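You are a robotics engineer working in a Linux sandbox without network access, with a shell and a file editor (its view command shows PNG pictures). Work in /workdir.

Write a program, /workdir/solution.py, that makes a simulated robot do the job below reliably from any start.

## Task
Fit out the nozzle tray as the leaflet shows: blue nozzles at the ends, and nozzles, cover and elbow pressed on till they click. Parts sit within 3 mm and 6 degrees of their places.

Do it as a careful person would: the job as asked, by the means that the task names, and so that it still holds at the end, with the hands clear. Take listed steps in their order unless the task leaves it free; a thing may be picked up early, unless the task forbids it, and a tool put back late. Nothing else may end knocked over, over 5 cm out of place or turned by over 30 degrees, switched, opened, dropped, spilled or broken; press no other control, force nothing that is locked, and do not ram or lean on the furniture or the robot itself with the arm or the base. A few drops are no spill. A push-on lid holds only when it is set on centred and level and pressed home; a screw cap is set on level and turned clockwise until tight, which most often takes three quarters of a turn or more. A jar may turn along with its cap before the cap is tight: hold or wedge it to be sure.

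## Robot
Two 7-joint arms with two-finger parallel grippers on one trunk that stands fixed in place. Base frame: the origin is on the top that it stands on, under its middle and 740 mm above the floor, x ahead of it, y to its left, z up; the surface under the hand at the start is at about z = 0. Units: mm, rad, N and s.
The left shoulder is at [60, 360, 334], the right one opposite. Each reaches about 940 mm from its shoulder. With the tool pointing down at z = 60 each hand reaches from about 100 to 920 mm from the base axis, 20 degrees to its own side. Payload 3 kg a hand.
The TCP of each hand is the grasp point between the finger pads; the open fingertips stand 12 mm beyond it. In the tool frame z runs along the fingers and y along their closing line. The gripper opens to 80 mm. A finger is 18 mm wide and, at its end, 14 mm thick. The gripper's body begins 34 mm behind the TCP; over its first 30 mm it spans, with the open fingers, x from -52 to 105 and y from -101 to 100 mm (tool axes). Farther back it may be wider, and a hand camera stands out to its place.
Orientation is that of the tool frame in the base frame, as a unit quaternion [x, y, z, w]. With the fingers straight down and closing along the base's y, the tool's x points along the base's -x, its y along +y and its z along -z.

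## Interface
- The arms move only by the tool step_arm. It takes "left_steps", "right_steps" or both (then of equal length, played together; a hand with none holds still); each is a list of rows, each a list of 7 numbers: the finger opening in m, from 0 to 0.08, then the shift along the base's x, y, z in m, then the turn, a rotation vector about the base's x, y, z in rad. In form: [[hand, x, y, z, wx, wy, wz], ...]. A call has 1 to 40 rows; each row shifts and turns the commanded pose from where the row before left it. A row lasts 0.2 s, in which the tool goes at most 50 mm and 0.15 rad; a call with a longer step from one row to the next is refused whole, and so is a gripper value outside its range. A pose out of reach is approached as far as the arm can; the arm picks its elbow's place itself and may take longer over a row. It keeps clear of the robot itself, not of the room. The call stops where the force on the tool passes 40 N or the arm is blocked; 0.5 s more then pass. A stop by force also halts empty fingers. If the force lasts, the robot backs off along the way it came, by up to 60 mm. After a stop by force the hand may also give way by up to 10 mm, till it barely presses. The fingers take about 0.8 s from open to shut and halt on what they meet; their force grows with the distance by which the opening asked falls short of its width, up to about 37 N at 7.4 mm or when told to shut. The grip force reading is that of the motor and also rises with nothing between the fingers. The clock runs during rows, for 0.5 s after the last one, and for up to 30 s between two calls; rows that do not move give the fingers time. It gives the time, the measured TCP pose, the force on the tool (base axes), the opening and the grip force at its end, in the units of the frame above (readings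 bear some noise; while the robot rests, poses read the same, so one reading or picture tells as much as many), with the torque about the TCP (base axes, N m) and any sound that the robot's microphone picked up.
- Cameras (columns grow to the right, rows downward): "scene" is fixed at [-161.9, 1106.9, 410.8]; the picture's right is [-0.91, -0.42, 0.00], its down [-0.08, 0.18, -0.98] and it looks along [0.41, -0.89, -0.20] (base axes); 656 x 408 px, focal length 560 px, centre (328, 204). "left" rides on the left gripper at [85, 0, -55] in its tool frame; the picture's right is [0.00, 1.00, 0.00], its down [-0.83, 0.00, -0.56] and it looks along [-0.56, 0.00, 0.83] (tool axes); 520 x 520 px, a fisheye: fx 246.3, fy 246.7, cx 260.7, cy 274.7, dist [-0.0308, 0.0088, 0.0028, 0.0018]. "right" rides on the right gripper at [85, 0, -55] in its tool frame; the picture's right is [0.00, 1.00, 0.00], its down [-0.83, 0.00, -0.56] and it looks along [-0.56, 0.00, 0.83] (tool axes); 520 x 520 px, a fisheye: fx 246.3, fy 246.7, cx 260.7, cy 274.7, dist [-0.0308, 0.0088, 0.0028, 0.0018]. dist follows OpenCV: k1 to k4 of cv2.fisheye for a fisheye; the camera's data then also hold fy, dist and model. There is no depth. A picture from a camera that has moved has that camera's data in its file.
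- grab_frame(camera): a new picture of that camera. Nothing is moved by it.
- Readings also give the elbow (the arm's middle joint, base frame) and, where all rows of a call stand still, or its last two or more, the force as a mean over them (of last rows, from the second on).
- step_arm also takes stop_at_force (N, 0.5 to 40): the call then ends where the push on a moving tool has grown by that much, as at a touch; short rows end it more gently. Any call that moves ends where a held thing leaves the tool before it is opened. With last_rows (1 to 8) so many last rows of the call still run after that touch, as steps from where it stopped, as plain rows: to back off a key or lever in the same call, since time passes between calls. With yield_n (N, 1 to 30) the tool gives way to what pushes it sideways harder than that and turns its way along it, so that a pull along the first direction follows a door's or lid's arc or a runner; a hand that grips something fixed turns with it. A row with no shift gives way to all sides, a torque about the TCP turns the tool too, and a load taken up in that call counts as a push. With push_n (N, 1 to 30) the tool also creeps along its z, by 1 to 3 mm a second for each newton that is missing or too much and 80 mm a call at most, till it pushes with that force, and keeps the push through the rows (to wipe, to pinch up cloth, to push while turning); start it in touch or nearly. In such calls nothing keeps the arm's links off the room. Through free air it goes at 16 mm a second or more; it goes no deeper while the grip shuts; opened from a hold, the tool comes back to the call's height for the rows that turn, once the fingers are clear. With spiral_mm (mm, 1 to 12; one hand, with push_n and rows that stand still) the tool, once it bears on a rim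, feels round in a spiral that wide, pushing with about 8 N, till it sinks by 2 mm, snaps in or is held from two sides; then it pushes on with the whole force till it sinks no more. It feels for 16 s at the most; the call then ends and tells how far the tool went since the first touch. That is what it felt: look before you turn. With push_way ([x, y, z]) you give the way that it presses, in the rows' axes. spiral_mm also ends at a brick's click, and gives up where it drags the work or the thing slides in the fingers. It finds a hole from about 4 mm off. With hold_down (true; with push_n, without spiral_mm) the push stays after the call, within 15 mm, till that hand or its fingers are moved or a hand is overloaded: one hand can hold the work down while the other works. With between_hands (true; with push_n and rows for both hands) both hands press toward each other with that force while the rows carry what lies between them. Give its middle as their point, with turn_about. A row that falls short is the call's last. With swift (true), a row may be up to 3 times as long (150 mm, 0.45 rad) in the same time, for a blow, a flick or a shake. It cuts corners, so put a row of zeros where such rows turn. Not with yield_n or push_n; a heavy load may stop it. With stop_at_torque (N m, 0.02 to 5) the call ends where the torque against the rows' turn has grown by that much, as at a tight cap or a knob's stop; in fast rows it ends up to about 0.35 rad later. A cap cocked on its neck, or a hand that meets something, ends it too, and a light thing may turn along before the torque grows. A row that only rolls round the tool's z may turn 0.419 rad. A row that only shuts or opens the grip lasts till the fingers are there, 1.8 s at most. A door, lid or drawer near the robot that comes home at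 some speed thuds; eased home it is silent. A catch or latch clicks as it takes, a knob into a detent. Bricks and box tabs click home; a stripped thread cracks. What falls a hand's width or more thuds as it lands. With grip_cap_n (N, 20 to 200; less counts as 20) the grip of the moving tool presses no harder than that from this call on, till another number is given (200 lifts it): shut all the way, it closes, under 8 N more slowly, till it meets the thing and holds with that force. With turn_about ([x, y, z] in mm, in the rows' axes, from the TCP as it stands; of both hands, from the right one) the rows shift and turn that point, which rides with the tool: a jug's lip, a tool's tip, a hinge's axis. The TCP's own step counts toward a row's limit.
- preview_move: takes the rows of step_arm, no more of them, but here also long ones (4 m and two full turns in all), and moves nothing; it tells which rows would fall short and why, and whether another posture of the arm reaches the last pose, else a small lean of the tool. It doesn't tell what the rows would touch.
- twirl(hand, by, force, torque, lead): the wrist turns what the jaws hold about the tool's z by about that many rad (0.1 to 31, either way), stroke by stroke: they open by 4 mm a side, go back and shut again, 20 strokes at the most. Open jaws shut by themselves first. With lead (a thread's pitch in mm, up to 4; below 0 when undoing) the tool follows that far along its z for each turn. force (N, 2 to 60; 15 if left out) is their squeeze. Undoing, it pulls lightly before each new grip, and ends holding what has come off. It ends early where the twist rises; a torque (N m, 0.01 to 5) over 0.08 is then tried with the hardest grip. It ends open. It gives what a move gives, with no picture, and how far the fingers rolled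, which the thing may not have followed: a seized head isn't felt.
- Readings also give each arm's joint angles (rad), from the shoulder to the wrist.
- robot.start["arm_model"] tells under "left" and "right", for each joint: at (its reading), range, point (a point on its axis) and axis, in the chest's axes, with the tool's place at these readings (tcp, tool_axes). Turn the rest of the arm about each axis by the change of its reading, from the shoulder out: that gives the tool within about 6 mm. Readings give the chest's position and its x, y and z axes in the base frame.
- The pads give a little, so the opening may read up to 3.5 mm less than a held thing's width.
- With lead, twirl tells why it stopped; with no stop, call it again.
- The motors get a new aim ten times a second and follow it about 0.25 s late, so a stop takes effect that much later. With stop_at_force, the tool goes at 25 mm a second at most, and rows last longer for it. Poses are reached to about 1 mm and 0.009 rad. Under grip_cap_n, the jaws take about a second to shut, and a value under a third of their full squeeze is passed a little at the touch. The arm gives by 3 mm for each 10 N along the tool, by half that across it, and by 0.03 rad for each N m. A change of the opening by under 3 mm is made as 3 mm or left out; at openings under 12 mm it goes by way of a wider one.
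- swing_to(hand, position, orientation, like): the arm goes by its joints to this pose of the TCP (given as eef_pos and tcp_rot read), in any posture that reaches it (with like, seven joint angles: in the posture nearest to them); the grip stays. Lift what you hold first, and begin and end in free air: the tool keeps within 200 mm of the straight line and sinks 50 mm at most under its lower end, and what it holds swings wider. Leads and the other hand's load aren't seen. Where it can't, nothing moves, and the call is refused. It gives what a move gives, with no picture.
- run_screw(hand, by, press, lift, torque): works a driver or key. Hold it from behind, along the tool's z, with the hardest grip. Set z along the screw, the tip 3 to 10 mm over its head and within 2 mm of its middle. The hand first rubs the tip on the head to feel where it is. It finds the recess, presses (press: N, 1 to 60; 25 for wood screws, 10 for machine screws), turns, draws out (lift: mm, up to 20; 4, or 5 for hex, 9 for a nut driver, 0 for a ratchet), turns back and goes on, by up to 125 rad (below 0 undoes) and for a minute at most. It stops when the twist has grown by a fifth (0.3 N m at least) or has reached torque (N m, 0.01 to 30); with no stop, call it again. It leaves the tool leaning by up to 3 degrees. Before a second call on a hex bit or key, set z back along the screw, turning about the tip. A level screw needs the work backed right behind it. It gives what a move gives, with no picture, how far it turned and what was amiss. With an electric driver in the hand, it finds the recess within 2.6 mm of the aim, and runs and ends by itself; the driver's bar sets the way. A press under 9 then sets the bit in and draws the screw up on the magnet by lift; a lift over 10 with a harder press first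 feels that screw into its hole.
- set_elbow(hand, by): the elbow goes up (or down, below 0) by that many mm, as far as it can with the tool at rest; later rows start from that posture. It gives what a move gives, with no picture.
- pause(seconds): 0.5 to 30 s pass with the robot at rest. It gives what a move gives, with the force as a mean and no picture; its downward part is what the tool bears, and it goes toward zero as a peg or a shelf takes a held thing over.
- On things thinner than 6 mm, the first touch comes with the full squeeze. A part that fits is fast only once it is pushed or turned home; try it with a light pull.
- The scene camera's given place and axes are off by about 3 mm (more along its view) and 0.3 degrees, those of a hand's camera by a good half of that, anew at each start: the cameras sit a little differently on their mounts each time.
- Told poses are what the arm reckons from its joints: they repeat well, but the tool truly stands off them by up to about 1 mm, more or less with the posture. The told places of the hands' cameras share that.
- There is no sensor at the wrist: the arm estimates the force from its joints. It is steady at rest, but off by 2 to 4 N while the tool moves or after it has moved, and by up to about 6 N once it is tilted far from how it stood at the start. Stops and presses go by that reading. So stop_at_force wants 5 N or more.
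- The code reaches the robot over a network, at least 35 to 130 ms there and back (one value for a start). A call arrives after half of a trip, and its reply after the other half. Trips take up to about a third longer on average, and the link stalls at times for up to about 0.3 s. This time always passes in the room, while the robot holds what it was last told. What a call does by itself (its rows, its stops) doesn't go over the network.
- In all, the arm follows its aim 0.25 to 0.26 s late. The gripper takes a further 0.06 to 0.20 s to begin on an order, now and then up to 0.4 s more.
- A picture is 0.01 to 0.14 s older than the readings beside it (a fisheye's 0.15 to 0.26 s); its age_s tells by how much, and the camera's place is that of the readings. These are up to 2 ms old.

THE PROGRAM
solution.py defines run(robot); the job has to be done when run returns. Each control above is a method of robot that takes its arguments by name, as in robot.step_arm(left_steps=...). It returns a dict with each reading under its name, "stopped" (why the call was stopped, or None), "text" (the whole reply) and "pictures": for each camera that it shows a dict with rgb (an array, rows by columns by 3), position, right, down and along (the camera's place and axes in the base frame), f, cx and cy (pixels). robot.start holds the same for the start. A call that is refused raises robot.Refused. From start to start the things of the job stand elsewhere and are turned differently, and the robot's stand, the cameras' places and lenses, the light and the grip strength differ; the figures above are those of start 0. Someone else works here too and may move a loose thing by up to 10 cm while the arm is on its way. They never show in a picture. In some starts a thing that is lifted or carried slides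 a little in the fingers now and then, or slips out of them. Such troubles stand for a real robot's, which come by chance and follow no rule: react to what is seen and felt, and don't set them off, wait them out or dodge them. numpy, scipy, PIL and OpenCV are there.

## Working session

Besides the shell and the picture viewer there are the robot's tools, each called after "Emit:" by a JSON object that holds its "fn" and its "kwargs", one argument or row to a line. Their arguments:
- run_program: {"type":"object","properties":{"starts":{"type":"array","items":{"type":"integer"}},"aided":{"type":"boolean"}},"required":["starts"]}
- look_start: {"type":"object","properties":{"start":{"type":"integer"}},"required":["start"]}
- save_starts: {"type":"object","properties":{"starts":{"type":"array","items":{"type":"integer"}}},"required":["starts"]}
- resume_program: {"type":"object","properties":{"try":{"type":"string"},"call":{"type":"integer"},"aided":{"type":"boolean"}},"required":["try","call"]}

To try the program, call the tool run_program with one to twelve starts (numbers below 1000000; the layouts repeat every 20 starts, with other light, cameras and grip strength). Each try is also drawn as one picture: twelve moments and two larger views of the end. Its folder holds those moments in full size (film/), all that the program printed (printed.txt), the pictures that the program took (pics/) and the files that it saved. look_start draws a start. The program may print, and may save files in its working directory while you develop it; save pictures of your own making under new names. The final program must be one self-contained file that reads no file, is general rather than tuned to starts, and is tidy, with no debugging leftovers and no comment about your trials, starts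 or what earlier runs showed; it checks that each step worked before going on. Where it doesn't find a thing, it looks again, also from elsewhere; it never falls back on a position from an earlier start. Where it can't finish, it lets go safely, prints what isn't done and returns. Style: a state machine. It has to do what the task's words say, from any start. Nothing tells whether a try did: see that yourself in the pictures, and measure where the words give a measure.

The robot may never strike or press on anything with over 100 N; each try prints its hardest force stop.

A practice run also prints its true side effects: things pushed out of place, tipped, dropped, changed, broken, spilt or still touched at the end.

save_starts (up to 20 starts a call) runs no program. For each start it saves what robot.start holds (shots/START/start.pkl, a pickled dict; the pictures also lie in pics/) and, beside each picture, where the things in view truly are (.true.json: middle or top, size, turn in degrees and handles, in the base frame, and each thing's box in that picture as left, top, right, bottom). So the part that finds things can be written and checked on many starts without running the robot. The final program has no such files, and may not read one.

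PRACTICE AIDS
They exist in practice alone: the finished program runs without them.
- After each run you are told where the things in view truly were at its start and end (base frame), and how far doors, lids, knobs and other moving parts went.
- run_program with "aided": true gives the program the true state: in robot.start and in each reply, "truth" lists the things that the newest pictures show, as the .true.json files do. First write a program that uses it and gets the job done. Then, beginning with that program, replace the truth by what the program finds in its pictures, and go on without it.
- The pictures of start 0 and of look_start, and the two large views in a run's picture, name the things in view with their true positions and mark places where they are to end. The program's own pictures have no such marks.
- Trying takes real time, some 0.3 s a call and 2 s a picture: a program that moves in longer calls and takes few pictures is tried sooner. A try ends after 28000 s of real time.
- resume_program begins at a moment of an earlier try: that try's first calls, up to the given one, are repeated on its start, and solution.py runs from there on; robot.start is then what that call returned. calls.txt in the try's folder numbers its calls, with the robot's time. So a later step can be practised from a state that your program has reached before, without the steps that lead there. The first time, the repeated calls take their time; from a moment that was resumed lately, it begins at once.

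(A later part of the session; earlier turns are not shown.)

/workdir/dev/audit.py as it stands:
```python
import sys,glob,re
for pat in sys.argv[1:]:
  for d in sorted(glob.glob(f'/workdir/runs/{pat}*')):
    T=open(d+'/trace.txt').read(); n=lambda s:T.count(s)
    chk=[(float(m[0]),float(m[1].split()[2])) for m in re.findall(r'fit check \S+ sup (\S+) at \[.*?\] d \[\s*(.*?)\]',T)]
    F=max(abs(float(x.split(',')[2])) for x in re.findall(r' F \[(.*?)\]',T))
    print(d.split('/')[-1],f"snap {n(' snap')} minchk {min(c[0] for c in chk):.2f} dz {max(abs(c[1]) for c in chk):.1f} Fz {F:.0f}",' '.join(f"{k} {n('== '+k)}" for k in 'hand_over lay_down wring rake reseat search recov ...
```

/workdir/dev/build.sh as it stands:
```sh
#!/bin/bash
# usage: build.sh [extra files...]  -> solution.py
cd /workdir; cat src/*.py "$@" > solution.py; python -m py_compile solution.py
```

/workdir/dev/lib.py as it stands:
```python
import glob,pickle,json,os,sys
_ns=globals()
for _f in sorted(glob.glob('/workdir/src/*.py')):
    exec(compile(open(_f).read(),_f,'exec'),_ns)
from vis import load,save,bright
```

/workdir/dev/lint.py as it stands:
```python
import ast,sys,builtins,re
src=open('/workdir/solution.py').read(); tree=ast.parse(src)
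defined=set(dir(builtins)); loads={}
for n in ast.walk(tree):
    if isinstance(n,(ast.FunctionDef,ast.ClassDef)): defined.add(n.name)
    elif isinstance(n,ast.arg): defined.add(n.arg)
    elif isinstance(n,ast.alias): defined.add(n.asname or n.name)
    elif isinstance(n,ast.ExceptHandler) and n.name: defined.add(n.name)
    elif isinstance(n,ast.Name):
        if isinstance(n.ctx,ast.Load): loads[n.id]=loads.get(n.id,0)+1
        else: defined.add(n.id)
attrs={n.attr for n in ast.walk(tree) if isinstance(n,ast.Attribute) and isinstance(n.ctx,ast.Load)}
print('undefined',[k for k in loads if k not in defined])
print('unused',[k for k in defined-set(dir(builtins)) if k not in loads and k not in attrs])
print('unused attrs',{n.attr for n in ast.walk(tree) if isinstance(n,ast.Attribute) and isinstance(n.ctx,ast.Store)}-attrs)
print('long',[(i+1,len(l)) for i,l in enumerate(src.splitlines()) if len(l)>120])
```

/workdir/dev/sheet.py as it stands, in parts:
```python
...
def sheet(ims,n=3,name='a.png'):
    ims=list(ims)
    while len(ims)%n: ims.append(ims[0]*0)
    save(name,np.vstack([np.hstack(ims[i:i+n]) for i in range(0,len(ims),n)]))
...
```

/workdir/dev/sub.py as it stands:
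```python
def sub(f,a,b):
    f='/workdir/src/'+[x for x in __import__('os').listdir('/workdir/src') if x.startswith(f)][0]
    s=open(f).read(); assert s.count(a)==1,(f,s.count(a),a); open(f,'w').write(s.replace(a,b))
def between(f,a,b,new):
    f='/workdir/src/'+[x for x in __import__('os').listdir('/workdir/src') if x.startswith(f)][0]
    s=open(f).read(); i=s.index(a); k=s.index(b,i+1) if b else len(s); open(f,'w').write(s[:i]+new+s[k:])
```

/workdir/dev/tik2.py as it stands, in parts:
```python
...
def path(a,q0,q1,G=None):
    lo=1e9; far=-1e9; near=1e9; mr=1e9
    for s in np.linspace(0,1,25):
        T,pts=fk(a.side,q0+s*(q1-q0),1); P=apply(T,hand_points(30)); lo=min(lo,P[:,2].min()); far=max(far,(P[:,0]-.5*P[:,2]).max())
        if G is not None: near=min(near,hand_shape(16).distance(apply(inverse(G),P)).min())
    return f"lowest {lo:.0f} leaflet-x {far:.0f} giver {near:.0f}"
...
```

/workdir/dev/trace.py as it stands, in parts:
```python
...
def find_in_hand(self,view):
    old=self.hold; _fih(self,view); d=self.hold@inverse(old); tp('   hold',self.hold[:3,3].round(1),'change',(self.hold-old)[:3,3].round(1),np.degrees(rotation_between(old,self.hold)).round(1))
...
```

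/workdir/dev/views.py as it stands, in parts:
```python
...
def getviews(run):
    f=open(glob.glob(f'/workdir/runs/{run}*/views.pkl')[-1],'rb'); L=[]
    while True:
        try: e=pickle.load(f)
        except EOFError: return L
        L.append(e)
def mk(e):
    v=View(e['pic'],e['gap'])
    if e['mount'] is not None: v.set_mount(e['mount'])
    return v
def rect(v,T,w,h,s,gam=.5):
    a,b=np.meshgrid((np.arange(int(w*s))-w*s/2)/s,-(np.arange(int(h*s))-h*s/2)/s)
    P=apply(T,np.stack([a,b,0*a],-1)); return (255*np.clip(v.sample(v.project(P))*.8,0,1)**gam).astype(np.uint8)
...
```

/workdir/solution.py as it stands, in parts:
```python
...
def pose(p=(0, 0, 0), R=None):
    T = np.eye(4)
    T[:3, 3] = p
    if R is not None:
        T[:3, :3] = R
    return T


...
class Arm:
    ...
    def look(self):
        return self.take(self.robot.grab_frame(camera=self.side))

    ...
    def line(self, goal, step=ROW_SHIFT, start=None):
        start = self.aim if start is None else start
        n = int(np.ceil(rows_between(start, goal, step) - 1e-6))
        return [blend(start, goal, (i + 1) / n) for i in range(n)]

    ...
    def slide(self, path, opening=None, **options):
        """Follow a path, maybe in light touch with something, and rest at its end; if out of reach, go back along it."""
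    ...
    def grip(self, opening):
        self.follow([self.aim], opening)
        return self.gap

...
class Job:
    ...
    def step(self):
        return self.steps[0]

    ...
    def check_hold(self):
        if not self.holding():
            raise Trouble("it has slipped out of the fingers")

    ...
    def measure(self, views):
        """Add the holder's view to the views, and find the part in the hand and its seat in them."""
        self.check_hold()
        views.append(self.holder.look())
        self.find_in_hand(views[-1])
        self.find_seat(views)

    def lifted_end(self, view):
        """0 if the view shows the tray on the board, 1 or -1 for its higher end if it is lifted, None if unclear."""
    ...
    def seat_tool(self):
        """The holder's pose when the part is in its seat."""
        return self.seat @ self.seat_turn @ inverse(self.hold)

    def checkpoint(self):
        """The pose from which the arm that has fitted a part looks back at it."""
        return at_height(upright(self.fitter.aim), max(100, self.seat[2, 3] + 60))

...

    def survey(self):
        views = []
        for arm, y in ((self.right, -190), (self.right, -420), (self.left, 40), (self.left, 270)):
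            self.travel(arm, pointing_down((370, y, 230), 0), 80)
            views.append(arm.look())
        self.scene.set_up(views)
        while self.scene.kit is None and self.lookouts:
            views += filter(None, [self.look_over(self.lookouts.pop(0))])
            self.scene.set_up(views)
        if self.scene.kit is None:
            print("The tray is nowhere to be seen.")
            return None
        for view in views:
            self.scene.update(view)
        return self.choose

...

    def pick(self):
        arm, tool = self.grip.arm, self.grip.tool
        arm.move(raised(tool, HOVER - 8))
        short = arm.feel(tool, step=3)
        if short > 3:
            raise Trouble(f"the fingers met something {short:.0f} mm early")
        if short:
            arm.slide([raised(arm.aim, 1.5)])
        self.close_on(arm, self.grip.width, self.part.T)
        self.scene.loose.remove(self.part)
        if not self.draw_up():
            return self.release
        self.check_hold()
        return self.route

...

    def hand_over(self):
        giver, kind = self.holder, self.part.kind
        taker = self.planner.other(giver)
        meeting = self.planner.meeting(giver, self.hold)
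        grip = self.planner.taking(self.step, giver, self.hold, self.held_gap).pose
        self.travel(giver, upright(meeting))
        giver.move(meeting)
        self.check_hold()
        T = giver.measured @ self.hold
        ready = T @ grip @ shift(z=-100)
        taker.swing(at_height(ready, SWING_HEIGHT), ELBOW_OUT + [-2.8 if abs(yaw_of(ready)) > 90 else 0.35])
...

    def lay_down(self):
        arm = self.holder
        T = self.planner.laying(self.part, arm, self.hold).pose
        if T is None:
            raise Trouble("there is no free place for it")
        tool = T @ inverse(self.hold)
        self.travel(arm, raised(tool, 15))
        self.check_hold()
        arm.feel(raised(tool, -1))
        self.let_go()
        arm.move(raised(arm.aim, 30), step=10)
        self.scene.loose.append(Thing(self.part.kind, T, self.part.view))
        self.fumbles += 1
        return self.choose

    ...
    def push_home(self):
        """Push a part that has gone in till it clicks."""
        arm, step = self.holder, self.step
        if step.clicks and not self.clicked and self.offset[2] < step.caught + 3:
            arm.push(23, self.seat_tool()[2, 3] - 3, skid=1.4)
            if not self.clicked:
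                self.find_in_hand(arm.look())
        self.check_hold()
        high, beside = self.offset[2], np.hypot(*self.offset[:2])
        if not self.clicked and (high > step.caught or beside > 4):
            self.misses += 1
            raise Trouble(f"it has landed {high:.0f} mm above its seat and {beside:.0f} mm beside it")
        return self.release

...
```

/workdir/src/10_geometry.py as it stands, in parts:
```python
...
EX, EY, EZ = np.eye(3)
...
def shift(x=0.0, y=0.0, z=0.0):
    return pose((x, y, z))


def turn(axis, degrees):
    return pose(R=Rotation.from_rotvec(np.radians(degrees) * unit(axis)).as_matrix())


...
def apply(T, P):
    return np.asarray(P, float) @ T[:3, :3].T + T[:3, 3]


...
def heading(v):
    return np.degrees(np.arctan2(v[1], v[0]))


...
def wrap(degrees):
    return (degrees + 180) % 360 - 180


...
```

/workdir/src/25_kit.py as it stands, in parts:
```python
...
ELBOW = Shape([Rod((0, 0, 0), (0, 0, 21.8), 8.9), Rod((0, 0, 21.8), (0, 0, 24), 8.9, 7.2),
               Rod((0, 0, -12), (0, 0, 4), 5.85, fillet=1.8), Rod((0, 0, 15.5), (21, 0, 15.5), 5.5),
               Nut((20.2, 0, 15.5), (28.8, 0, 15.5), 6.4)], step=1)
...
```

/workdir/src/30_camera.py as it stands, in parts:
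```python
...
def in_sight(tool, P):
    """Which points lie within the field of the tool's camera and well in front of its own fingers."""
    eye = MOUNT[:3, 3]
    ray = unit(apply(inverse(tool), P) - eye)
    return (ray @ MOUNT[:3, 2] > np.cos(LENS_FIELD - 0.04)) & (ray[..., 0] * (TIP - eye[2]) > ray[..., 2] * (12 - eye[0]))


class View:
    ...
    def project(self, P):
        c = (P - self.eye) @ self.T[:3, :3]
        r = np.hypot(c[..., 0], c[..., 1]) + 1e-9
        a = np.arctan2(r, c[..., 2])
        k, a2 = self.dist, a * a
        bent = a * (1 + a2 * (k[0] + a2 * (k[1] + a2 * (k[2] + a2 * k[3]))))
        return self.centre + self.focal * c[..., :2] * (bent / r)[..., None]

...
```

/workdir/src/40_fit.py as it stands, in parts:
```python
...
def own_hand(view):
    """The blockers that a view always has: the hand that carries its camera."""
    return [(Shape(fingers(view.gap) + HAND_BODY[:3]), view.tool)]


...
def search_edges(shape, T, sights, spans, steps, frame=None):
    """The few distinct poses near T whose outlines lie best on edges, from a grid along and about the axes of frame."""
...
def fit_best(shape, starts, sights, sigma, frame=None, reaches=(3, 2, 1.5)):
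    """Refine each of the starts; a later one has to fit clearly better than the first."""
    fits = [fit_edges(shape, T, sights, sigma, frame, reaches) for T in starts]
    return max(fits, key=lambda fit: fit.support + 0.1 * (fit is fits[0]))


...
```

```bash
cd /workdir; cat runs/065_start84/trace.txt
```

```text
   view 0 right experiment tool [ 252.1 -111.6  136.3] aimerr [ 0.1  0.1 -0.1]
   fit experiment elbow sup 0.81 at [ 252.  -111.3   76.7] d [-0.1  0.7  0.3]
yaw -93.46164541354537 seat -89.93685556397978
   joints right [ 252. -111.  119.] yaw 94 lean 0 [ 0.5 -0.2  0.5  3.   0.3  0.4 -0.9]
   feel right {'stop_at_force': 8} at [ 252.1 -111.1   98.3] goal [ 251.9 -111.1   98.7] F [2.3, -1.1, 0.4] gap 30.1   
   grip right  at [ 251.8 -111.1   98.1] goal [ 251.9 -111.1   98.7] F [1.4, -1.6, 0.3] gap 17.0   
   experiment right  at [ 251.5 -111.1   98.2] goal [ 251.9 -111.1   98.7] F [0.4, -2.1, 0.0] gap 17.0   
[0.28, 0.22, -0.01] 95.59132463424851
   experiment right  at [ 251.7 -110.9   98.3] goal [ 251.9 -111.1   98.7] F [0.4, -1.3, 0.6] gap 17.0   
[0.26, 0.23, -0.15] 97.86528735081559
   experiment right  at [ 251.4 -110.9   98.2] goal [ 251.9 -111.1   98.7] F [0.0, -1.7, 0.1] gap 17.0   
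[0.28, 0.1, -0.23] 99.65515315991101
   experiment right  at [ 251.8 -111.    98.4] goal [ 251.9 -111.1   98.7] F [0.3, -2.8, 0.2] gap 17.0   
[0.36, 0.18, -0.12] 101.44537701963174
   grip right  at [ 251.8 -111.    98.4] goal [ 251.9 -111.1   98.7] F [1.4, -3.2, -0.3] gap 30.1   
   joints right [ 252. -111.  139.] yaw 102 lean 0 [ 0.6 -0.3  0.5  3.   0.3  0.5 -1.1]
   view 1 right experiment tool [ 251.8 -111.3  138.7] aimerr [-0.  -0.   0.1]
   fit experiment elbow sup 0.80 at [ 251.8 -111.5   76.6] d [-0.2  0.6  0.2]
yaw -93.11946153138284 seat -89.93685556397978
```

```bash
cd /workdir/dev; cat > /tmp/ey.py <<'E'
from db import *
import glob,re,os
for d in sorted(glob.glob('/workdir/runs/0[4-6]*')):
    r=d.split('/')[-1]
    if not os.path.exists(d+'/views.pkl'): continue
    T=open(d+'/trace.txt').read()
    if 'END' not in T or '[]' not in T.splitlines()[-1] or 'pick [elbow]' not in T: continue
    try: L=getviews(r)
    except Exception as x: print(r,x); continue
    e=[e for e in L if e['label']=='check' and e['part'] and e['part'][0]=='elbow']
    if not e: continue
    e=e[-1]; v=mk(e); S=e['part'][1]
    fit=fit_best(ELBOW,search_edges(ELBOW,S,[(v,own_hand(v))],(2,2,0,0,0,6),(1,1,1,1,1,2)),[(v,own_hand(v))],(1.5,1.5,1,1,1,5))
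    seg=T[T.rindex('== insert [elbow]'):]
    st=None
    for l in seg.splitlines():
        if l.startswith('=='): cur=l.split()[1]
        if 'snap' in l: st=cur
    ch=re.findall(r'change \[.*?\] \[(.*?)\]',seg)
    print(r,f"{wrap(heading(fit.T[:3,0])-heading(S[:3,0])):5.1f} sup {fit.support:.2f} click in {st}",[c.split()[-1] for c in ch], re.findall(r'== (\w+)',seg)[:4])
E
PYTHONPATH=.:$PYTHONPATH python /tmp/ey.py
```

```text
040_start20   0.0 sup 0.86 click in insert [] ['insert', 'press', 'check', 'choose']
040_start21   0.5 sup 0.80 click in insert [] ['insert', 'press', 'check', 'choose']
040_start33   0.0 sup 0.81 click in insert [] ['insert', 'press', 'check', 'choose']
044_start22   0.3 sup 0.78 click in push_home [] ['insert', 'push_home', 'press', 'check']
044_start28  -0.4 sup 0.82 click in push_home [] ['insert', 'push_home', 'press', 'check']
044_start36  -0.3 sup 0.78 click in push_home ['-0.'] ['insert', 'wring', 'push_home', 'press']
044_start49  -0.3 sup 0.81 click in push_home [] ['insert', 'push_home', 'press', 'check']
044_start57  -0.1 sup 0.80 click in push_home ['-0.1'] ['insert', 'wring', 'push_home', 'press']
047_start24  -0.0 sup 0.80 click in push_home [] ['insert', 'push_home', 'press', 'check']
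047_start27  -0.0 sup 0.78 click in push_home [] ['insert', 'push_home', 'press', 'check']
047_start58   0.2 sup 0.80 click in push_home [] ['insert', 'push_home', 'press', 'check']
049_start26  -0.1 sup 0.80 click in push_home [] ['insert', 'push_home', 'release', 'press']
051_start25   0.0 sup 0.83 click in push_home [] ['insert', 'push_home', 'release', 'press']
051_start30  -0.1 sup 0.85 click in push_home [] ['insert', 'push_home', 'release', 'press']
051_start31  -0.6 sup 0.81 click in push_home ['0.3'] ['insert', 'wring', 'push_home', 'release']
054_start34  -0.4 sup 0.78 click in push_home [] ['insert', 'push_home', 'release', 'press']
056_start39  -0.3 sup 0.79 click in push_home [] ['insert', 'push_home', 'release', 'press']
057_start63  -0.5 sup 0.79 click in push_home ['-0.2'] ['insert', 'wring', 'push_home', 'release']
057_start72   0.1 sup 0.86 click in push_home ['-0.3'] ['insert', 'wring', 'push_home', 'release']
057_start75  -0.3 sup 0.83 click in push_home ['0.3'] ['insert', 'wring', 'push_home', 'release']
058_start60  -0.0 sup 0.82 click in push_home [] ['insert', 'push_home', 'release', 'press']
058_start61  -0.3 sup 0.80 click in push_home ['0.2'] ['insert', 'wring', 'push_home', 'release']
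058_start62   0.0 sup 0.83 click in push_home ['0.'] ['insert', 'wring', 'push_home', 'release']
058_start64   0.0 sup 0.83 click in push_home ['0.3'] ['insert', 'wring', 'push_home', 'release']
058_start65  -0.0 sup 0.82 click in push_home [] ['insert', 'push_home', 'release', 'press']
058_start79  -0.2 sup 0.85 click in push_home ['-0.1'] ['insert', 'wring', 'push_home', 'release']
059_start66  -2.0 sup 0.76 click in push_home [] ['insert', 'push_home', 'release', 'press']
059_start67   0.0 sup 0.80 click in push_home ['0.'] ['insert', 'wring', 'push_home', 'release']
059_start68  -0.1 sup 0.84 click in push_home [] ['insert', 'push_home', 'release', 'press']
059_start73  -0.3 sup 0.78 click in push_home [] ['insert', 'push_home', 'release', 'press']
059_start78   0.0 sup 0.80 click in push_home [] ['insert', 'push_home', 'release', 'press']
062_start69   0.0 sup 0.78 click in push_home ['0.3'] ['insert', 'wring', 'push_home', 'release']
062_start70  -0.0 sup 0.84 click in push_home [] ['insert', 'push_home', 'release', 'press']
062_start71  -0.2 sup 0.87 click in push_home [] ['insert', 'push_home', 'release', 'press']
062_start77   0.0 sup 0.85 click in push_home ['-0.1'] ['insert', 'wring', 'push_home', 'release']
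062_start96   0.0 sup 0.84 click in push_home ['0.'] ['insert', 'wring', 'push_home', 'release']
064_start81   0.1 sup 0.83 click in push_home [] ['insert', 'push_home', 'release', 'press']
064_start82   0.5 sup 0.82 click in push_home [] ['insert', 'push_home', 'release', 'press']
064_start83  -0.1 sup 0.83 click in push_home [] ['insert', 'push_home', 'release', 'press']
064_start84  -3.6 sup 0.79 click in press ['0.3', '3.3'] ['insert', 'wring', 'push_home', 'release']
064_start85   2.5 sup 0.84 click in push_home [] ['insert', 'push_home', 'release', 'press']
064_start86  -0.1 sup 0.81 click in push_home [] ['insert', 'push_home', 'release', 'press']
064_start87   0.2 sup 0.84 click in push_home ['0.1'] ['insert', 'wring', 'push_home', 'release']
064_start88  -0.4 sup 0.80 click in push_home [] ['insert', 'push_home', 'release', 'press']
064_start89   0.2 sup 0.86 click in push_home [] ['insert', 'push_home', 'release', 'press']
```

```bash
cd /workdir; cat > /tmp/ed.py <<'E'
from sub import *
sub('60_','''        self.check_hold()
        self.find_in_hand(arm.look())
        if len(step.kind.turns) == 1:
            arm.slide(arm.line(pose(arm.aim[:3, 3], self.seat_tool()[:3, :3])))
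        return self.push_home
''','''        self.square_up()
        return self.push_home
''')
sub('60_','''            if not self.clicked:
                self.find_in_hand(arm.look())
''','''            if not self.clicked:
                self.square_up()
''')
sub('60_','''    def checkpoint(self):''','''    def square_up(self):
        """Measure the hold after a push, and turn back a part that has only one way round: once clicked it is fast."""
        arm = self.holder
        self.check_hold()
        self.find_in_hand(arm.look())
        if len(self.part.kind.turns) == 1:
            arm.slide(arm.line(pose(arm.aim[:3, 3], self.seat_tool()[:3, :3])))

    def checkpoint(self):''')
sub('60_','''    def survey(self):
''','''    def survey(self):
        """Look down on the board with both hands, and find the kit, the leaflet and the loose parts."""
''')
sub('60_','''    def pick(self):
''','''    def pick(self):
        """Go down round the part, shut the fingers on it, and lift it."""
''')
sub('60_','''    def hand_over(self):
''','''    def hand_over(self):
        """The holder offers the part with its top to the other hand, which finds it there and takes it."""
''')
sub('60_','''    def lay_down(self):
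''','''    def lay_down(self):
        """Put the part on a free place, from where it can be taken in a better grip."""
''')
E
cd dev; PYTHONPATH=.:$PYTHONPATH python /tmp/ed.py; cd ..; dev/build.sh; python dev/lint.py; dev/build.sh dev/trace.py; grep -n "^DEV_TROUBLES\|^RESUME" solution.py | cut -c1-80
```

```text
undefined []
unused ['_', '__init__']
unused attrs set()
long [(438, 122), (1081, 122), (1140, 121), (1423, 122), (1438, 127), (1440, 121), (1762, 123), (1889, 121)]
2104:RESUME=None
2121:DEV_TROUBLES=9
```

Emit:
{"fn": "run_program", "kwargs": {
  "starts": [100,113,114,90,91,92,95,97,98,99,101,102]
}}

```text
start 100: the program ran to its end; ended at 1120 s after 534 calls; force stops 0; side effects: none; picture: runs/066_start100/film.png
truly, at the start (base frame, mm): tray liner middle [440.0, 80.0, 30.0], turned -90.0 degrees; splash cone middle [332.0, -154.0, 23.0], turned 41.0 degrees; white drip nozzle middle [351.0, 245.0, 20.0], turned 82.0 degrees; white drip nozzle middle [312.0, 99.0, 20.0], turned -26.0 degrees; blue drip nozzle middle [371.0, 178.0, 20.0], turned 35.0 degrees; white drip nozzle middle [340.0, 68.0, 28.0], turned -90.0 degrees; white drip nozzle middle [360.0, -76.0, 20.0], turned 59.0 degrees; blue drip nozzle middle [385.0, -7.0, 20.0], turned 105.0 degrees; tray cover middle [440.0, -300.0, 25.0], turned -90.0 degrees; feed elbow middle [332.0, -386.0, 20.0], turned -18.0 degrees; tray leaflet middle [624.0, -109.0, 133.0], turned -91.0 degrees; tray kit board middle [335.0, -110.0, 16.0], turned -90.0 degrees
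truly, at the end (base frame, mm): tray cover middle [251.0, -110.0, 65.0], turned -90.0 degrees; feed elbow middle [251.0, -120.0, 83.0], turned -90.0 degrees
white nozzle: the left arm was halted: stopped in row 5 (left hand): the held thing left the tool; the commanded pose is now the measured one
blue nozzle: the left arm was halted: stopped in row 5 (left hand): the held thing left the tool; the commanded pose is now the measured one
The tray is fitted out.

start 113: the program ran to its end; ended at 968 s after 476 calls; force stops 0; side effects: none; picture: runs/066_start113/film.png
truly, at the start (base frame, mm): tray liner middle [440.0, -20.0, 30.0], turned -90.0 degrees; splash cone middle [386.0, -234.0, 23.0], turned 12.0 degrees; white drip nozzle middle [389.0, 133.0, 20.0], turned 0.0 degrees; white drip nozzle middle [379.0, 27.0, 20.0], turned 176.0 degrees; blue drip nozzle middle [340.0, 56.0, 28.0], turned -90.0 degrees; white drip nozzle middle [340.0, -32.0, 28.0], turned -90.0 degrees; white drip nozzle middle [351.0, -189.0, 20.0], turned 174.0 degrees; blue drip nozzle middle [375.0, -52.0, 20.0], turned -115.0 degrees; tray cover middle [469.0, -339.0, 25.0], turned 93.0 degrees; feed elbow middle [355.0, -470.0, 20.0], turned -158.0 degrees; tray leaflet middle [630.0, -206.0, 133.0], turned -89.0 degrees; tray kit board middle [335.0, -210.0, 16.0], turned -90.0 degrees
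truly, at the end (base frame, mm): tray cover middle [251.0, -211.0, 65.0], turned 90.0 degrees; feed elbow middle [251.0, -221.0, 83.0], turned -90.0 degrees
The tray is fitted out.

start 114: the program ran to its end; ended at 1275 s after 531 calls; force stops 0; side effects: none; picture: runs/066_start114/film.png
truly, at the start (base frame, mm): tray liner middle [440.0, 180.0, 30.0], turned -90.0 degrees; splash cone middle [334.0, -192.0, 23.0], turned -27.0 degrees; white drip nozzle middle [367.0, 291.0, 20.0], turned -142.0 degrees; white drip nozzle middle [387.0, 238.0, 20.0], turned -118.0 degrees; blue drip nozzle middle [311.0, 276.0, 20.0], turned -121.0 degrees; white drip nozzle middle [340.0, 168.0, 28.0], turned -90.0 degrees; white drip nozzle middle [353.0, 22.0, 20.0], turned 45.0 degrees; blue drip nozzle middle [360.0, 47.0, 20.0], turned -161.0 degrees; tray cover middle [440.0, -200.0, 25.0], turned -90.0 degrees; feed elbow middle [368.0, -310.0, 20.0], turned -116.0 degrees; tray leaflet middle [618.0, -9.0, 133.0], turned -91.0 degrees; tray kit board middle [335.0, -10.0, 16.0], turned -90.0 degrees
truly, at the end (base frame, mm): tray cover middle [250.0, -10.0, 65.0], turned -90.0 degrees; feed elbow middle [250.0, -20.0, 83.0], turned -90.0 degrees
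blue nozzle: the right arm was halted: stopped in row 7 (right hand): the held thing left the tool; the commanded pose is now the measured one
blue nozzle: the fingers closed to 0.0 mm, not on 14 mm
The tray is fitted out.

start 90: the program ran to its end; ended at 1128 s after 521 calls; force stops 0; side effects: none; picture: runs/066_start90/film.png
truly, at the start (base frame, mm): tray liner middle [440.0, 80.0, 30.0], turned -90.0 degrees; splash cone middle [350.0, -168.0, 23.0], turned 67.0 degrees; white drip nozzle middle [370.0, 236.0, 20.0], turned 87.0 degrees; white drip nozzle middle [384.0, 130.0, 20.0], turned 31.0 degrees; blue drip nozzle middle [309.0, 174.0, 20.0], turned 126.0 degrees; white drip nozzle middle [362.0, 56.0, 20.0], turned 103.0 degrees; white drip nozzle middle [347.0, -92.0, 20.0], turned 129.0 degrees; blue drip nozzle middle [375.0, -4.0, 20.0], turned 65.0 degrees; tray cover middle [440.0, -300.0, 25.0], turned -90.0 degrees; feed elbow middle [374.0, -339.0, 20.0], turned -8.0 degrees; tray leaflet middle [628.0, -131.0, 133.0], turned -89.0 degrees; tray kit board middle [335.0, -110.0, 16.0], turned -90.0 degrees; nozzle tray middle [250.0, -110.0, 35.0], turned -90.0 degrees
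truly, at the end (base frame, mm): tray cover middle [251.0, -111.0, 65.0], turned -90.0 degrees; feed elbow middle [251.0, -121.0, 83.0], turned -90.0 degrees
white nozzle: the right arm was halted: stopped in row 5 (right hand): the held thing left the tool; the commanded pose is now the measured one
blue nozzle: it is not under the hand
The tray is fitted out.

start 91: the program ran to its end; ended at 1039 s after 479 calls; force stops 0; side effects: none; picture: runs/066_start91/film.png
truly, at the start (base frame, mm): tray liner middle [440.0, 80.0, 30.0], turned -90.0 degrees; splash cone middle [325.0, -142.0, 23.0], turned -173.0 degrees; white drip nozzle middle [334.0, 240.0, 20.0], turned 160.0 degrees; white drip nozzle middle [340.0, 112.0, 28.0], turned -90.0 degrees; blue drip nozzle middle [315.0, 184.0, 20.0], turned 51.0 degrees; white drip nozzle middle [340.0, 68.0, 28.0], turned -90.0 degrees; white drip nozzle middle [343.0, -89.0, 20.0], turned -87.0 degrees; blue drip nozzle middle [336.0, -61.0, 20.0], turned -38.0 degrees; tray cover middle [440.0, -300.0, 25.0], turned -90.0 degrees; feed elbow middle [370.0, -404.0, 20.0], turned 52.0 degrees; tray leaflet middle [615.0, -155.0, 133.0], turned -91.0 degrees; tray kit board middle [335.0, -110.0, 16.0], turned -90.0 degrees
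truly, at the end (base frame, mm): tray cover middle [251.0, -111.0, 65.0], turned -90.0 degrees; feed elbow middle [250.0, -121.0, 83.0], turned -91.0 degrees
cover: the left arm was halted: stopped in row 5 (left hand): the held thing left the tool; the commanded pose is now the measured one
The tray is fitted out.

start 92: the program ran to its end; ended at 847 s after 449 calls; force stops 0; side effects: none; picture: runs/066_start92/film.png
truly, at the start (base frame, mm): tray liner middle [440.0, 80.0, 30.0], turned -90.0 degrees; splash cone middle [326.0, -263.0, 23.0], turned 93.0 degrees; white drip nozzle middle [340.0, 200.0, 28.0], turned -90.0 degrees; white drip nozzle middle [340.0, 112.0, 28.0], turned -90.0 degrees; blue drip nozzle middle [369.0, 171.0, 20.0], turned -178.0 degrees; white drip nozzle middle [365.0, 67.0, 20.0], turned -120.0 degrees; white drip nozzle middle [380.0, -2.0, 20.0], turned -63.0 degrees; blue drip nozzle middle [340.0, 24.0, 28.0], turned -90.0 degrees; tray cover middle [440.0, -300.0, 25.0], turned -90.0 degrees; feed elbow middle [337.0, -445.0, 20.0], turned -121.0 degrees; tray leaflet middle [615.0, -104.0, 133.0], turned -91.0 degrees; tray kit board middle [335.0, -110.0, 16.0], turned -90.0 degrees
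truly, at the end (base frame, mm): tray cover middle [251.0, -111.0, 65.0], turned -90.0 degrees; feed elbow middle [251.0, -121.0, 83.0], turned -90.0 degrees
The tray is fitted out.

start 95: the program ran to its end; ended at 935 s after 456 calls; force stops 0; side effects: none; picture: runs/066_start95/film.png
truly, at the start (base frame, mm): tray liner middle [440.0, 80.0, 30.0], turned -90.0 degrees; splash cone middle [340.0, -123.0, 23.0], turned 92.0 degrees; white drip nozzle middle [355.0, 238.0, 20.0], turned 83.0 degrees; white drip nozzle middle [380.0, 115.0, 20.0], turned -152.0 degrees; blue drip nozzle middle [378.0, 162.0, 20.0], turned -56.0 degrees; white drip nozzle middle [340.0, 68.0, 28.0], turned -90.0 degrees; white drip nozzle middle [327.0, -79.0, 20.0], turned 176.0 degrees; blue drip nozzle middle [340.0, 24.0, 28.0], turned -90.0 degrees; tray cover middle [440.0, -300.0, 25.0], turned -90.0 degrees; feed elbow middle [335.0, -350.0, 31.0], turned -90.0 degrees; tray leaflet middle [621.0, -159.0, 133.0], turned -93.0 degrees; tray kit board middle [335.0, -110.0, 16.0], turned -90.0 degrees; nozzle tray middle [250.0, -110.0, 35.0], turned -90.0 degrees
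truly, at the end (base frame, mm): tray cover middle [250.0, -111.0, 65.0], turned -90.0 degrees; feed elbow middle [250.0, -121.0, 83.0], turned -91.0 degrees
The tray is fitted out.

start 97: the program ran to its end; ended at 945 s after 481 calls; force stops 0; side effects: none; picture: runs/066_start97/film.png
truly, at the start (base frame, mm): tray liner middle [440.0, 80.0, 30.0], turned -90.0 degrees; splash cone middle [345.0, -78.0, 23.0], turned 168.0 degrees; white drip nozzle middle [358.0, 252.0, 20.0], turned -140.0 degrees; white drip nozzle middle [340.0, 112.0, 28.0], turned -90.0 degrees; blue drip nozzle middle [382.0, 182.0, 20.0], turned 98.0 degrees; white drip nozzle middle [372.0, 43.0, 20.0], turned 104.0 degrees; white drip nozzle middle [381.0, -7.0, 20.0], turned -95.0 degrees; blue drip nozzle middle [340.0, 24.0, 28.0], turned -90.0 degrees; tray cover middle [440.0, -300.0, 25.0], turned -90.0 degrees; feed elbow middle [322.0, -405.0, 20.0], turned 169.0 degrees; tray leaflet middle [616.0, -80.0, 133.0], turned -90.0 degrees; tray kit board middle [335.0, -110.0, 16.0], turned -90.0 degrees; nozzle tray middle [250.0, -110.0, 35.0], turned -90.0 degrees
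truly, at the end (base frame, mm): tray cover middle [251.0, -110.0, 65.0], turned -90.0 degrees; feed elbow middle [251.0, -120.0, 83.0], turned -90.0 degrees
The tray is fitted out.

start 98: the program ran to its end; ended at 1189 s after 488 calls; force stops 1, the hardest at 40 N; side effects: none; picture: runs/066_start98/film.png
truly, at the start (base frame, mm): tray liner middle [440.0, 80.0, 30.0], turned -90.0 degrees; splash cone middle [350.0, -269.0, 23.0], turned -24.0 degrees; white drip nozzle middle [359.0, 235.0, 20.0], turned 45.0 degrees; white drip nozzle middle [311.0, 101.0, 20.0], turned 95.0 degrees; blue drip nozzle middle [383.0, 177.0, 20.0], turned 119.0 degrees; white drip nozzle middle [391.0, 72.0, 20.0], turned 69.0 degrees; white drip nozzle middle [389.0, 10.0, 20.0], turned 53.0 degrees; blue drip nozzle middle [340.0, 24.0, 28.0], turned -90.0 degrees; tray cover middle [417.0, -243.0, 25.0], turned 91.0 degrees; feed elbow middle [336.0, -372.0, 20.0], turned 25.0 degrees; tray leaflet middle [620.0, -34.0, 133.0], turned -91.0 degrees; tray kit board middle [335.0, -110.0, 16.0], turned -90.0 degrees; nozzle tray middle [250.0, -110.0, 35.0], turned -90.0 degrees
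truly, at the end (base frame, mm): tray cover middle [251.0, -111.0, 65.0], turned 90.0 degrees; feed elbow middle [251.0, -121.0, 83.0], turned -90.0 degrees
white nozzle: it is not under the hand
The tray is fitted out.

start 99: the program ran to its end; ended at 988 s after 503 calls; force stops 0; side effects: none; picture: runs/066_start99/film.png
truly, at the start (base frame, mm): tray liner middle [440.0, 80.0, 30.0], turned -90.0 degrees; splash cone middle [332.0, -193.0, 23.0], turned -156.0 degrees; white drip nozzle middle [347.0, 240.0, 20.0], turned -74.0 degrees; white drip nozzle middle [340.0, 112.0, 28.0], turned -90.0 degrees; blue drip nozzle middle [374.0, 137.0, 20.0], turned 60.0 degrees; white drip nozzle middle [388.0, 76.0, 20.0], turned -19.0 degrees; white drip nozzle middle [359.0, -79.0, 20.0], turned -41.0 degrees; blue drip nozzle middle [380.0, 28.0, 20.0], turned 55.0 degrees; tray cover middle [440.0, -300.0, 25.0], turned -90.0 degrees; feed elbow middle [384.0, -352.0, 20.0], turned -85.0 degrees; tray leaflet middle [614.0, -61.0, 133.0], turned -90.0 degrees; tray kit board middle [335.0, -110.0, 16.0], turned -90.0 degrees; nozzle tray middle [250.0, -110.0, 35.0], turned -90.0 degrees
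truly, at the end (base frame, mm): tray cover middle [251.0, -111.0, 65.0], turned -90.0 degrees; feed elbow middle [250.0, -121.0, 83.0], turned -90.0 degrees
blue nozzle: the left arm was halted: stopped in row 4 (left hand): the held thing left the tool; the commanded pose is now the measured one
cone: the fingers closed to 0.0 mm, not on 28 mm
cone: it is not where it was seen
The tray is fitted out.

start 101: the program ran to its end; ended at 1348 s after 560 calls; force stops 0; side effects: none; picture: runs/066_start101/film.png
truly, at the start (base frame, mm): tray liner middle [440.0, 80.0, 30.0], turned -90.0 degrees; splash cone middle [509.0, -21.0, 14.0], turned 89.0 degrees; white drip nozzle middle [355.0, 237.0, 20.0], turned -169.0 degrees; white drip nozzle middle [311.0, 107.0, 20.0], turned 161.0 degrees; blue drip nozzle middle [378.0, 186.0, 20.0], turned 62.0 degrees; white drip nozzle middle [340.0, 68.0, 28.0], turned -90.0 degrees; white drip nozzle middle [388.0, -19.0, 20.0], turned 44.0 degrees; blue drip nozzle middle [366.0, 34.0, 20.0], turned -17.0 degrees; tray cover middle [440.0, -300.0, 25.0], turned -90.0 degrees; feed elbow middle [371.0, -398.0, 20.0], turned 97.0 degrees; tray leaflet middle [620.0, -110.0, 133.0], turned -90.0 degrees; tray kit board middle [335.0, -110.0, 16.0], turned -90.0 degrees; nozzle tray middle [250.0, -110.0, 35.0], turned -90.0 degrees
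truly, at the end (base frame, mm): tray cover middle [250.0, -111.0, 65.0], turned -90.0 degrees; feed elbow middle [250.0, -121.0, 83.0], turned -90.0 degrees
white nozzle: the left arm was halted: stopped in row 19 (left hand): the held thing left the tool; the commanded pose is now the measured one
The tray is fitted out.

start 102: the program ran to its end; ended at 1004 s after 467 calls; force stops 1, the hardest at 41 N; side effects: none; picture: runs/066_start102/film.png
truly, at the start (base frame, mm): tray liner middle [440.0, 80.0, 30.0], turned -90.0 degrees; splash cone middle [328.0, -245.0, 23.0], turned 41.0 degrees; white drip nozzle middle [310.0, 205.0, 20.0], turned -131.0 degrees; white drip nozzle middle [340.0, 112.0, 28.0], turned -90.0 degrees; blue drip nozzle middle [340.0, 156.0, 28.0], turned -90.0 degrees; white drip nozzle middle [379.0, 16.0, 20.0], turned -117.0 degrees; white drip nozzle middle [338.0, -94.0, 20.0], turned -26.0 degrees; blue drip nozzle middle [375.0, -34.0, 20.0], turned 82.0 degrees; tray cover middle [440.0, -300.0, 25.0], turned -90.0 degrees; feed elbow middle [335.0, -350.0, 31.0], turned -90.0 degrees; tray leaflet middle [618.0, -85.0, 133.0], turned -91.0 degrees; tray kit board middle [335.0, -110.0, 16.0], turned -90.0 degrees
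truly, at the end (base frame, mm): tray cover middle [251.0, -111.0, 65.0], turned -90.0 degrees; feed elbow middle [250.0, -121.0, 83.0], turned -90.0 degrees
The tray is fitted out.
```

```bash
cd /workdir; python dev/audit.py 066; cat dev/inner.py; cd dev; python inner.py 066
```

```text
066_start100 snap 8 minchk 0.74 dz 0.8 Fz 24 hand_over 7 lay_down 4 wring 7 search 2 recover 2 thudthud
066_start101 snap 8 minchk 0.57 dz 0.7 Fz 26 hand_over 7 lay_down 6 wring 7 search 1 recover 1 thud
066_start102 snap 8 minchk 0.66 dz 0.9 Fz 32 hand_over 4 lay_down 2 wring 7 
066_start113 snap 8 minchk 0.58 dz 1.0 Fz 21 hand_over 5 lay_down 2 wring 7 
066_start114 snap 8 minchk 0.60 dz 0.7 Fz 20 hand_over 6 lay_down 5 wring 7 search 1 recover 2 
066_start90 snap 8 minchk 0.60 dz 1.1 Fz 22 hand_over 8 lay_down 2 wring 7 search 2 recover 2 thud
066_start91 snap 8 minchk 0.69 dz 1.0 Fz 18 hand_over 5 lay_down 2 wring 7 search 1 recover 1 
066_start92 snap 8 minchk 0.51 dz 0.9 Fz 24 hand_over 4 lay_down 2 wring 7 
066_start95 snap 8 minchk 0.65 dz 1.1 Fz 26 hand_over 4 lay_down 2 wring 8 
066_start97 snap 8 minchk 0.60 dz 0.6 Fz 24 hand_over 5 lay_down 3 wring 7 
066_start98 snap 8 minchk 0.63 dz 0.6 Fz 23 hand_over 6 lay_down 2 wring 7 search 1 recover 1 
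066_start99 snap 8 minchk 0.54 dz 0.5 Fz 22 hand_over 7 lay_down 1 wring 8 search 2 recover 3 thud
from views import *
ims=[]
for pat in sys.argv[1:]:
  for d in sorted(glob.glob(f'/workdir/runs/{pat}*')):
    r=d.split('/')[-1]; L=[e for e in getviews(r) if e['label'] in('check',) and e['part'][0]=='cone']
    if L: e=L[-1]; im=rect(mk(e),raised(e['kit'],48),330,80,1.6,.6); cv2.putText(im,r,(5,15),0,.5,(255,255,0),1); ims.append(im)
sheet(ims,2)
```

View /workdir/v/a.png

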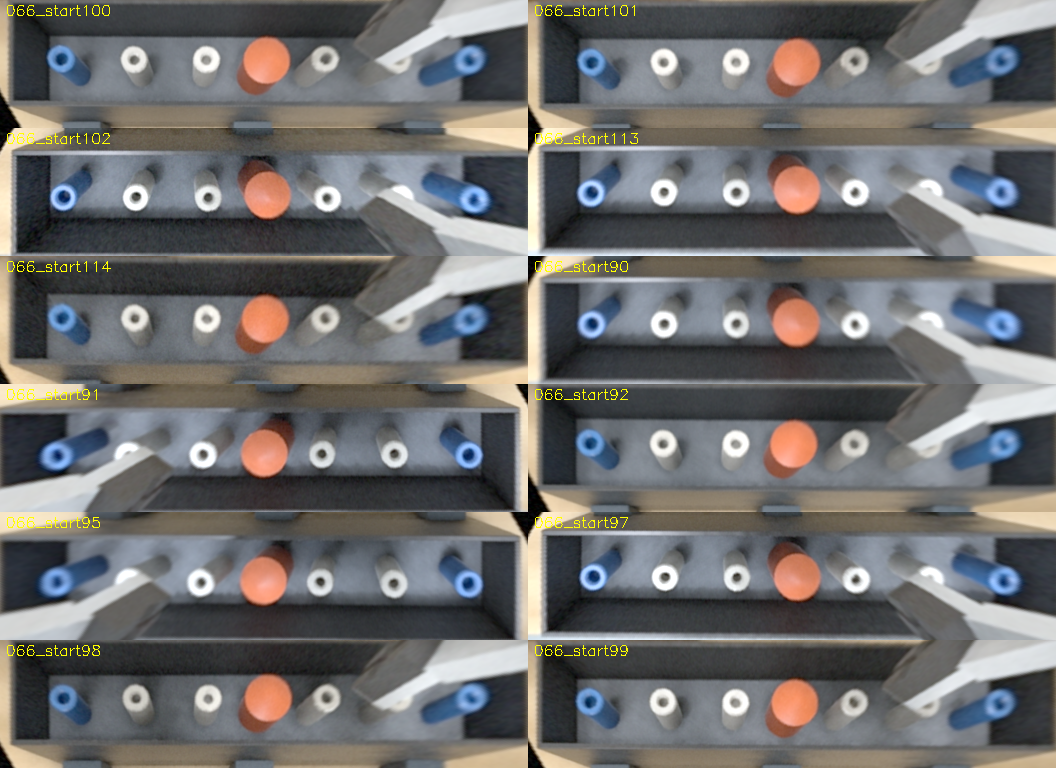

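View /workdir/runs/066_start100/film.png

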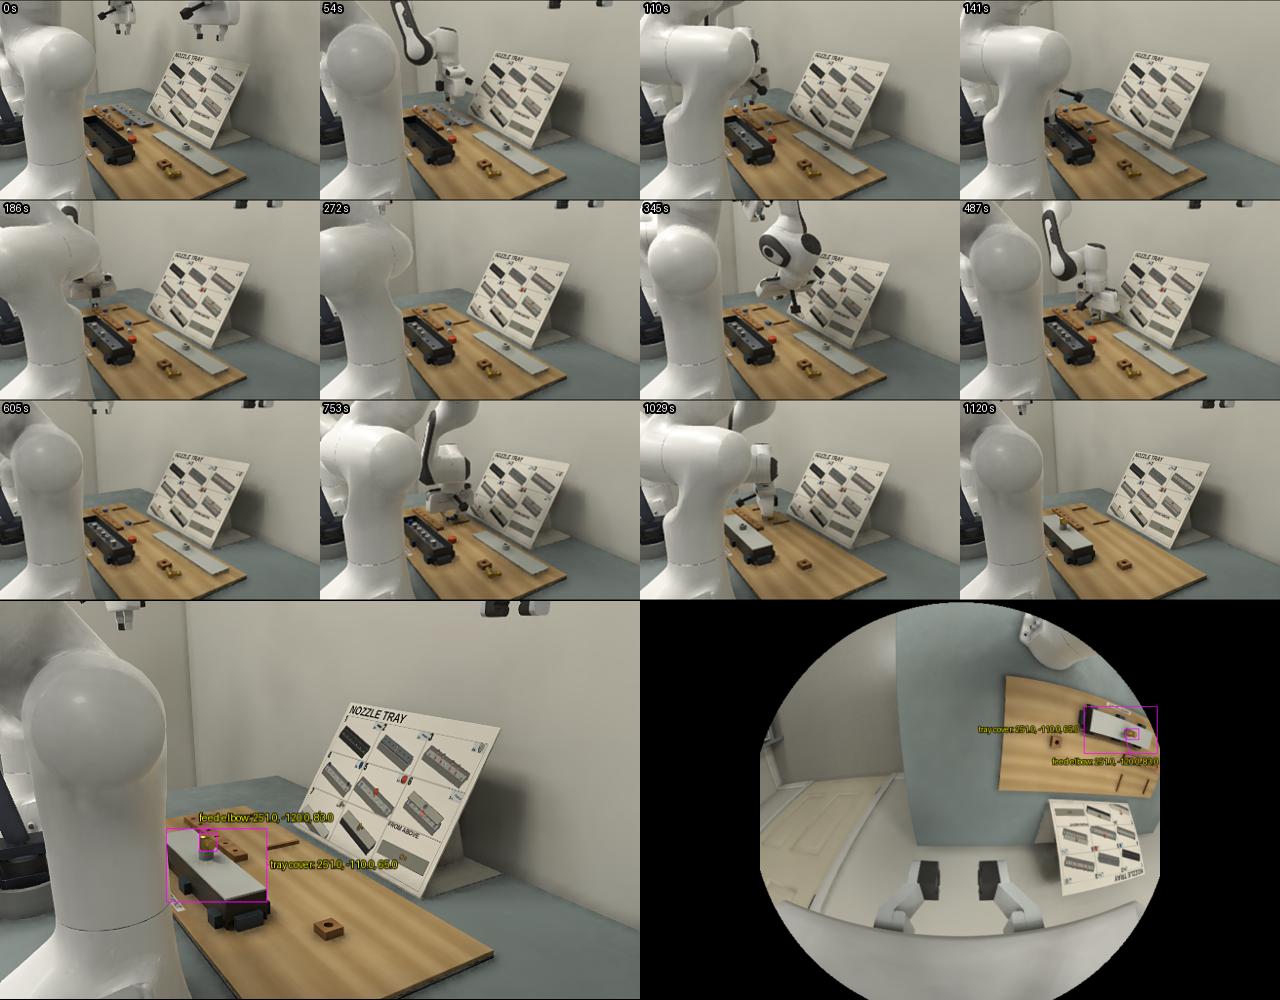

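```bash
cd /workdir; cd dev; sed -n 1,60p sheet.py; cat views.py
```

```text
import sys; sys.path.insert(0,'/workdir/dev')
from lib import *
def show(v): return (255*np.clip(v.rgb*.8,0,1)**.8).astype(np.uint8)
def sheet(ims,n=3,name='a.png'):
    ims=list(ims)
    while len(ims)%n: ims.append(ims[0]*0)
    save(name,np.vstack([np.hstack(ims[i:i+n]) for i in range(0,len(ims),n)]))
def getlog(s):
    f=sorted(glob.glob(f'/workdir/runs/*_start{s}/log.pkl'))[-1]; log=pickle.load(open(f,'rb')); M={}
    for e in log:
        if e['side'] not in M or M[e['side']] is None: M[e['side']]=calibrate_mount(View(e['pic'],e['gap']))
    for e in log:
        e['view']=View(e['pic'],e['gap']); e['view'].set_mount(M[e['side']] if M[e['side']] is not None else MOUNT)
    return log
if __name__=='__main__':
    log=getlog(int(sys.argv[1])); ims=[]
    for i in map(int,sys.argv[2:]):
        im=show(log[i]['view']); cv2.putText(im,f"{i} {log[i]['label']}",(5,15),0,.5,(255,255,0),1); ims.append(im)
    sheet(ims)
from sheet import *
def getviews(run):
    f=open(glob.glob(f'/workdir/runs/{run}*/views.pkl')[-1],'rb'); L=[]
    while True:
        try: e=pickle.load(f)
        except EOFError: return L
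        L.append(e)
def mk(e):
    v=View(e['pic'],e['gap'])
    if e['mount'] is not None: v.set_mount(e['mount'])
    return v
def rect(v,T,w,h,s,gam=.5):
    a,b=np.meshgrid((np.arange(int(w*s))-w*s/2)/s,-(np.arange(int(h*s))-h*s/2)/s)
    P=apply(T,np.stack([a,b,0*a],-1)); return (255*np.clip(v.sample(v.project(P))*.8,0,1)**gam).astype(np.uint8)
KINDS={k.name:k for k in PARTS}
def overlay(e,v=None):
    v=v or mk(e); im=cv2.resize(show(v),None,fx=2,fy=2,interpolation=cv2.INTER_CUBIC)
    def dr(shape,T,c):
        P,_=visible_outline(shape,T,v)
        for u in v.project(apply(T,P)): cv2.circle(im,tuple(int(round(2*a+.5)) for a in u),0,c,-1)
    for n,T,_ in e['loose'] or []: dr(KINDS[n].shape,T,(0,255,0))
    if e['hold'] is not None: dr(KINDS[e['part'][0]].shape,v.tool@e['hold'],(255,0,255))
    return im
if __name__=='__main__':
    L=getviews(sys.argv[1]); ims=[]
    for i in map(int,sys.argv[2:]):
        im=show(mk(L[i])); cv2.putText(im,f"{i} {L[i]['side']} {L[i]['label']}",(5,15),0,.5,(255,255,0),1); ims.append(im[:440])
    sheet(ims,min(3,len(ims)))
```

```bash
cd /workdir/dev; cat > /tmp/lf.py <<'E'
from views import *
ims=[]
for r in ('066_start100','066_start113','066_start114','066_start92'):
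    L=getviews(r); lf=L[-1]['leaflet']; C=lf@shift(0,0,148)@turn(EX,90)
    best=None
    for e in L:
        if e['hold'] is not None: continue
        v=mk(e); P=apply(C,[(x,y,0) for x in(-200,0,200) for y in(-140,0,140)])
        if in_sight(v.tool,P).all():
            s=cv2.contourArea(cv2.convexHull(v.project(P).astype(np.float32)))
            if best is None or s>best[0]: best=(s,v)
    if best: ims.append(rect(best[1],C,430,310,1.7,1.0)); print(r,best[0])
sheet(ims,2)
E
PYTHONPATH=.:$PYTHONPATH python /tmp/lf.py; ls ../v | head -40
```

```text
a.png
b.png
leaf.png
leaf9.png
m1.pngTraceback (most recent call last):
  File "/tmp/lf.py", line 13, in <module>
    sheet(ims,2)
    ~~~~~^^^^^^^
  File "/workdir/dev/sheet.py", line 7, in sheet
    save(name,np.vstack([np.hstack(ims[i:i+n]) for i in range(0,len(ims),n)]))
              ~~~~~~~~~^^^^^^^^^^^^^^^^^^^^^^^^^^^^^^^^^^^^^^^^^^^^^^^^^^^^^^
    return _nx.concatenate(arrs, 0, dtype=dtype, casting=casting)
           ~~~~~~~~~~~~~~~^^^^^^^^^^^^^^^^^^^^^^^^^^^^^^^^^^^^^^^
ValueError: need at least one array to concatenate
```

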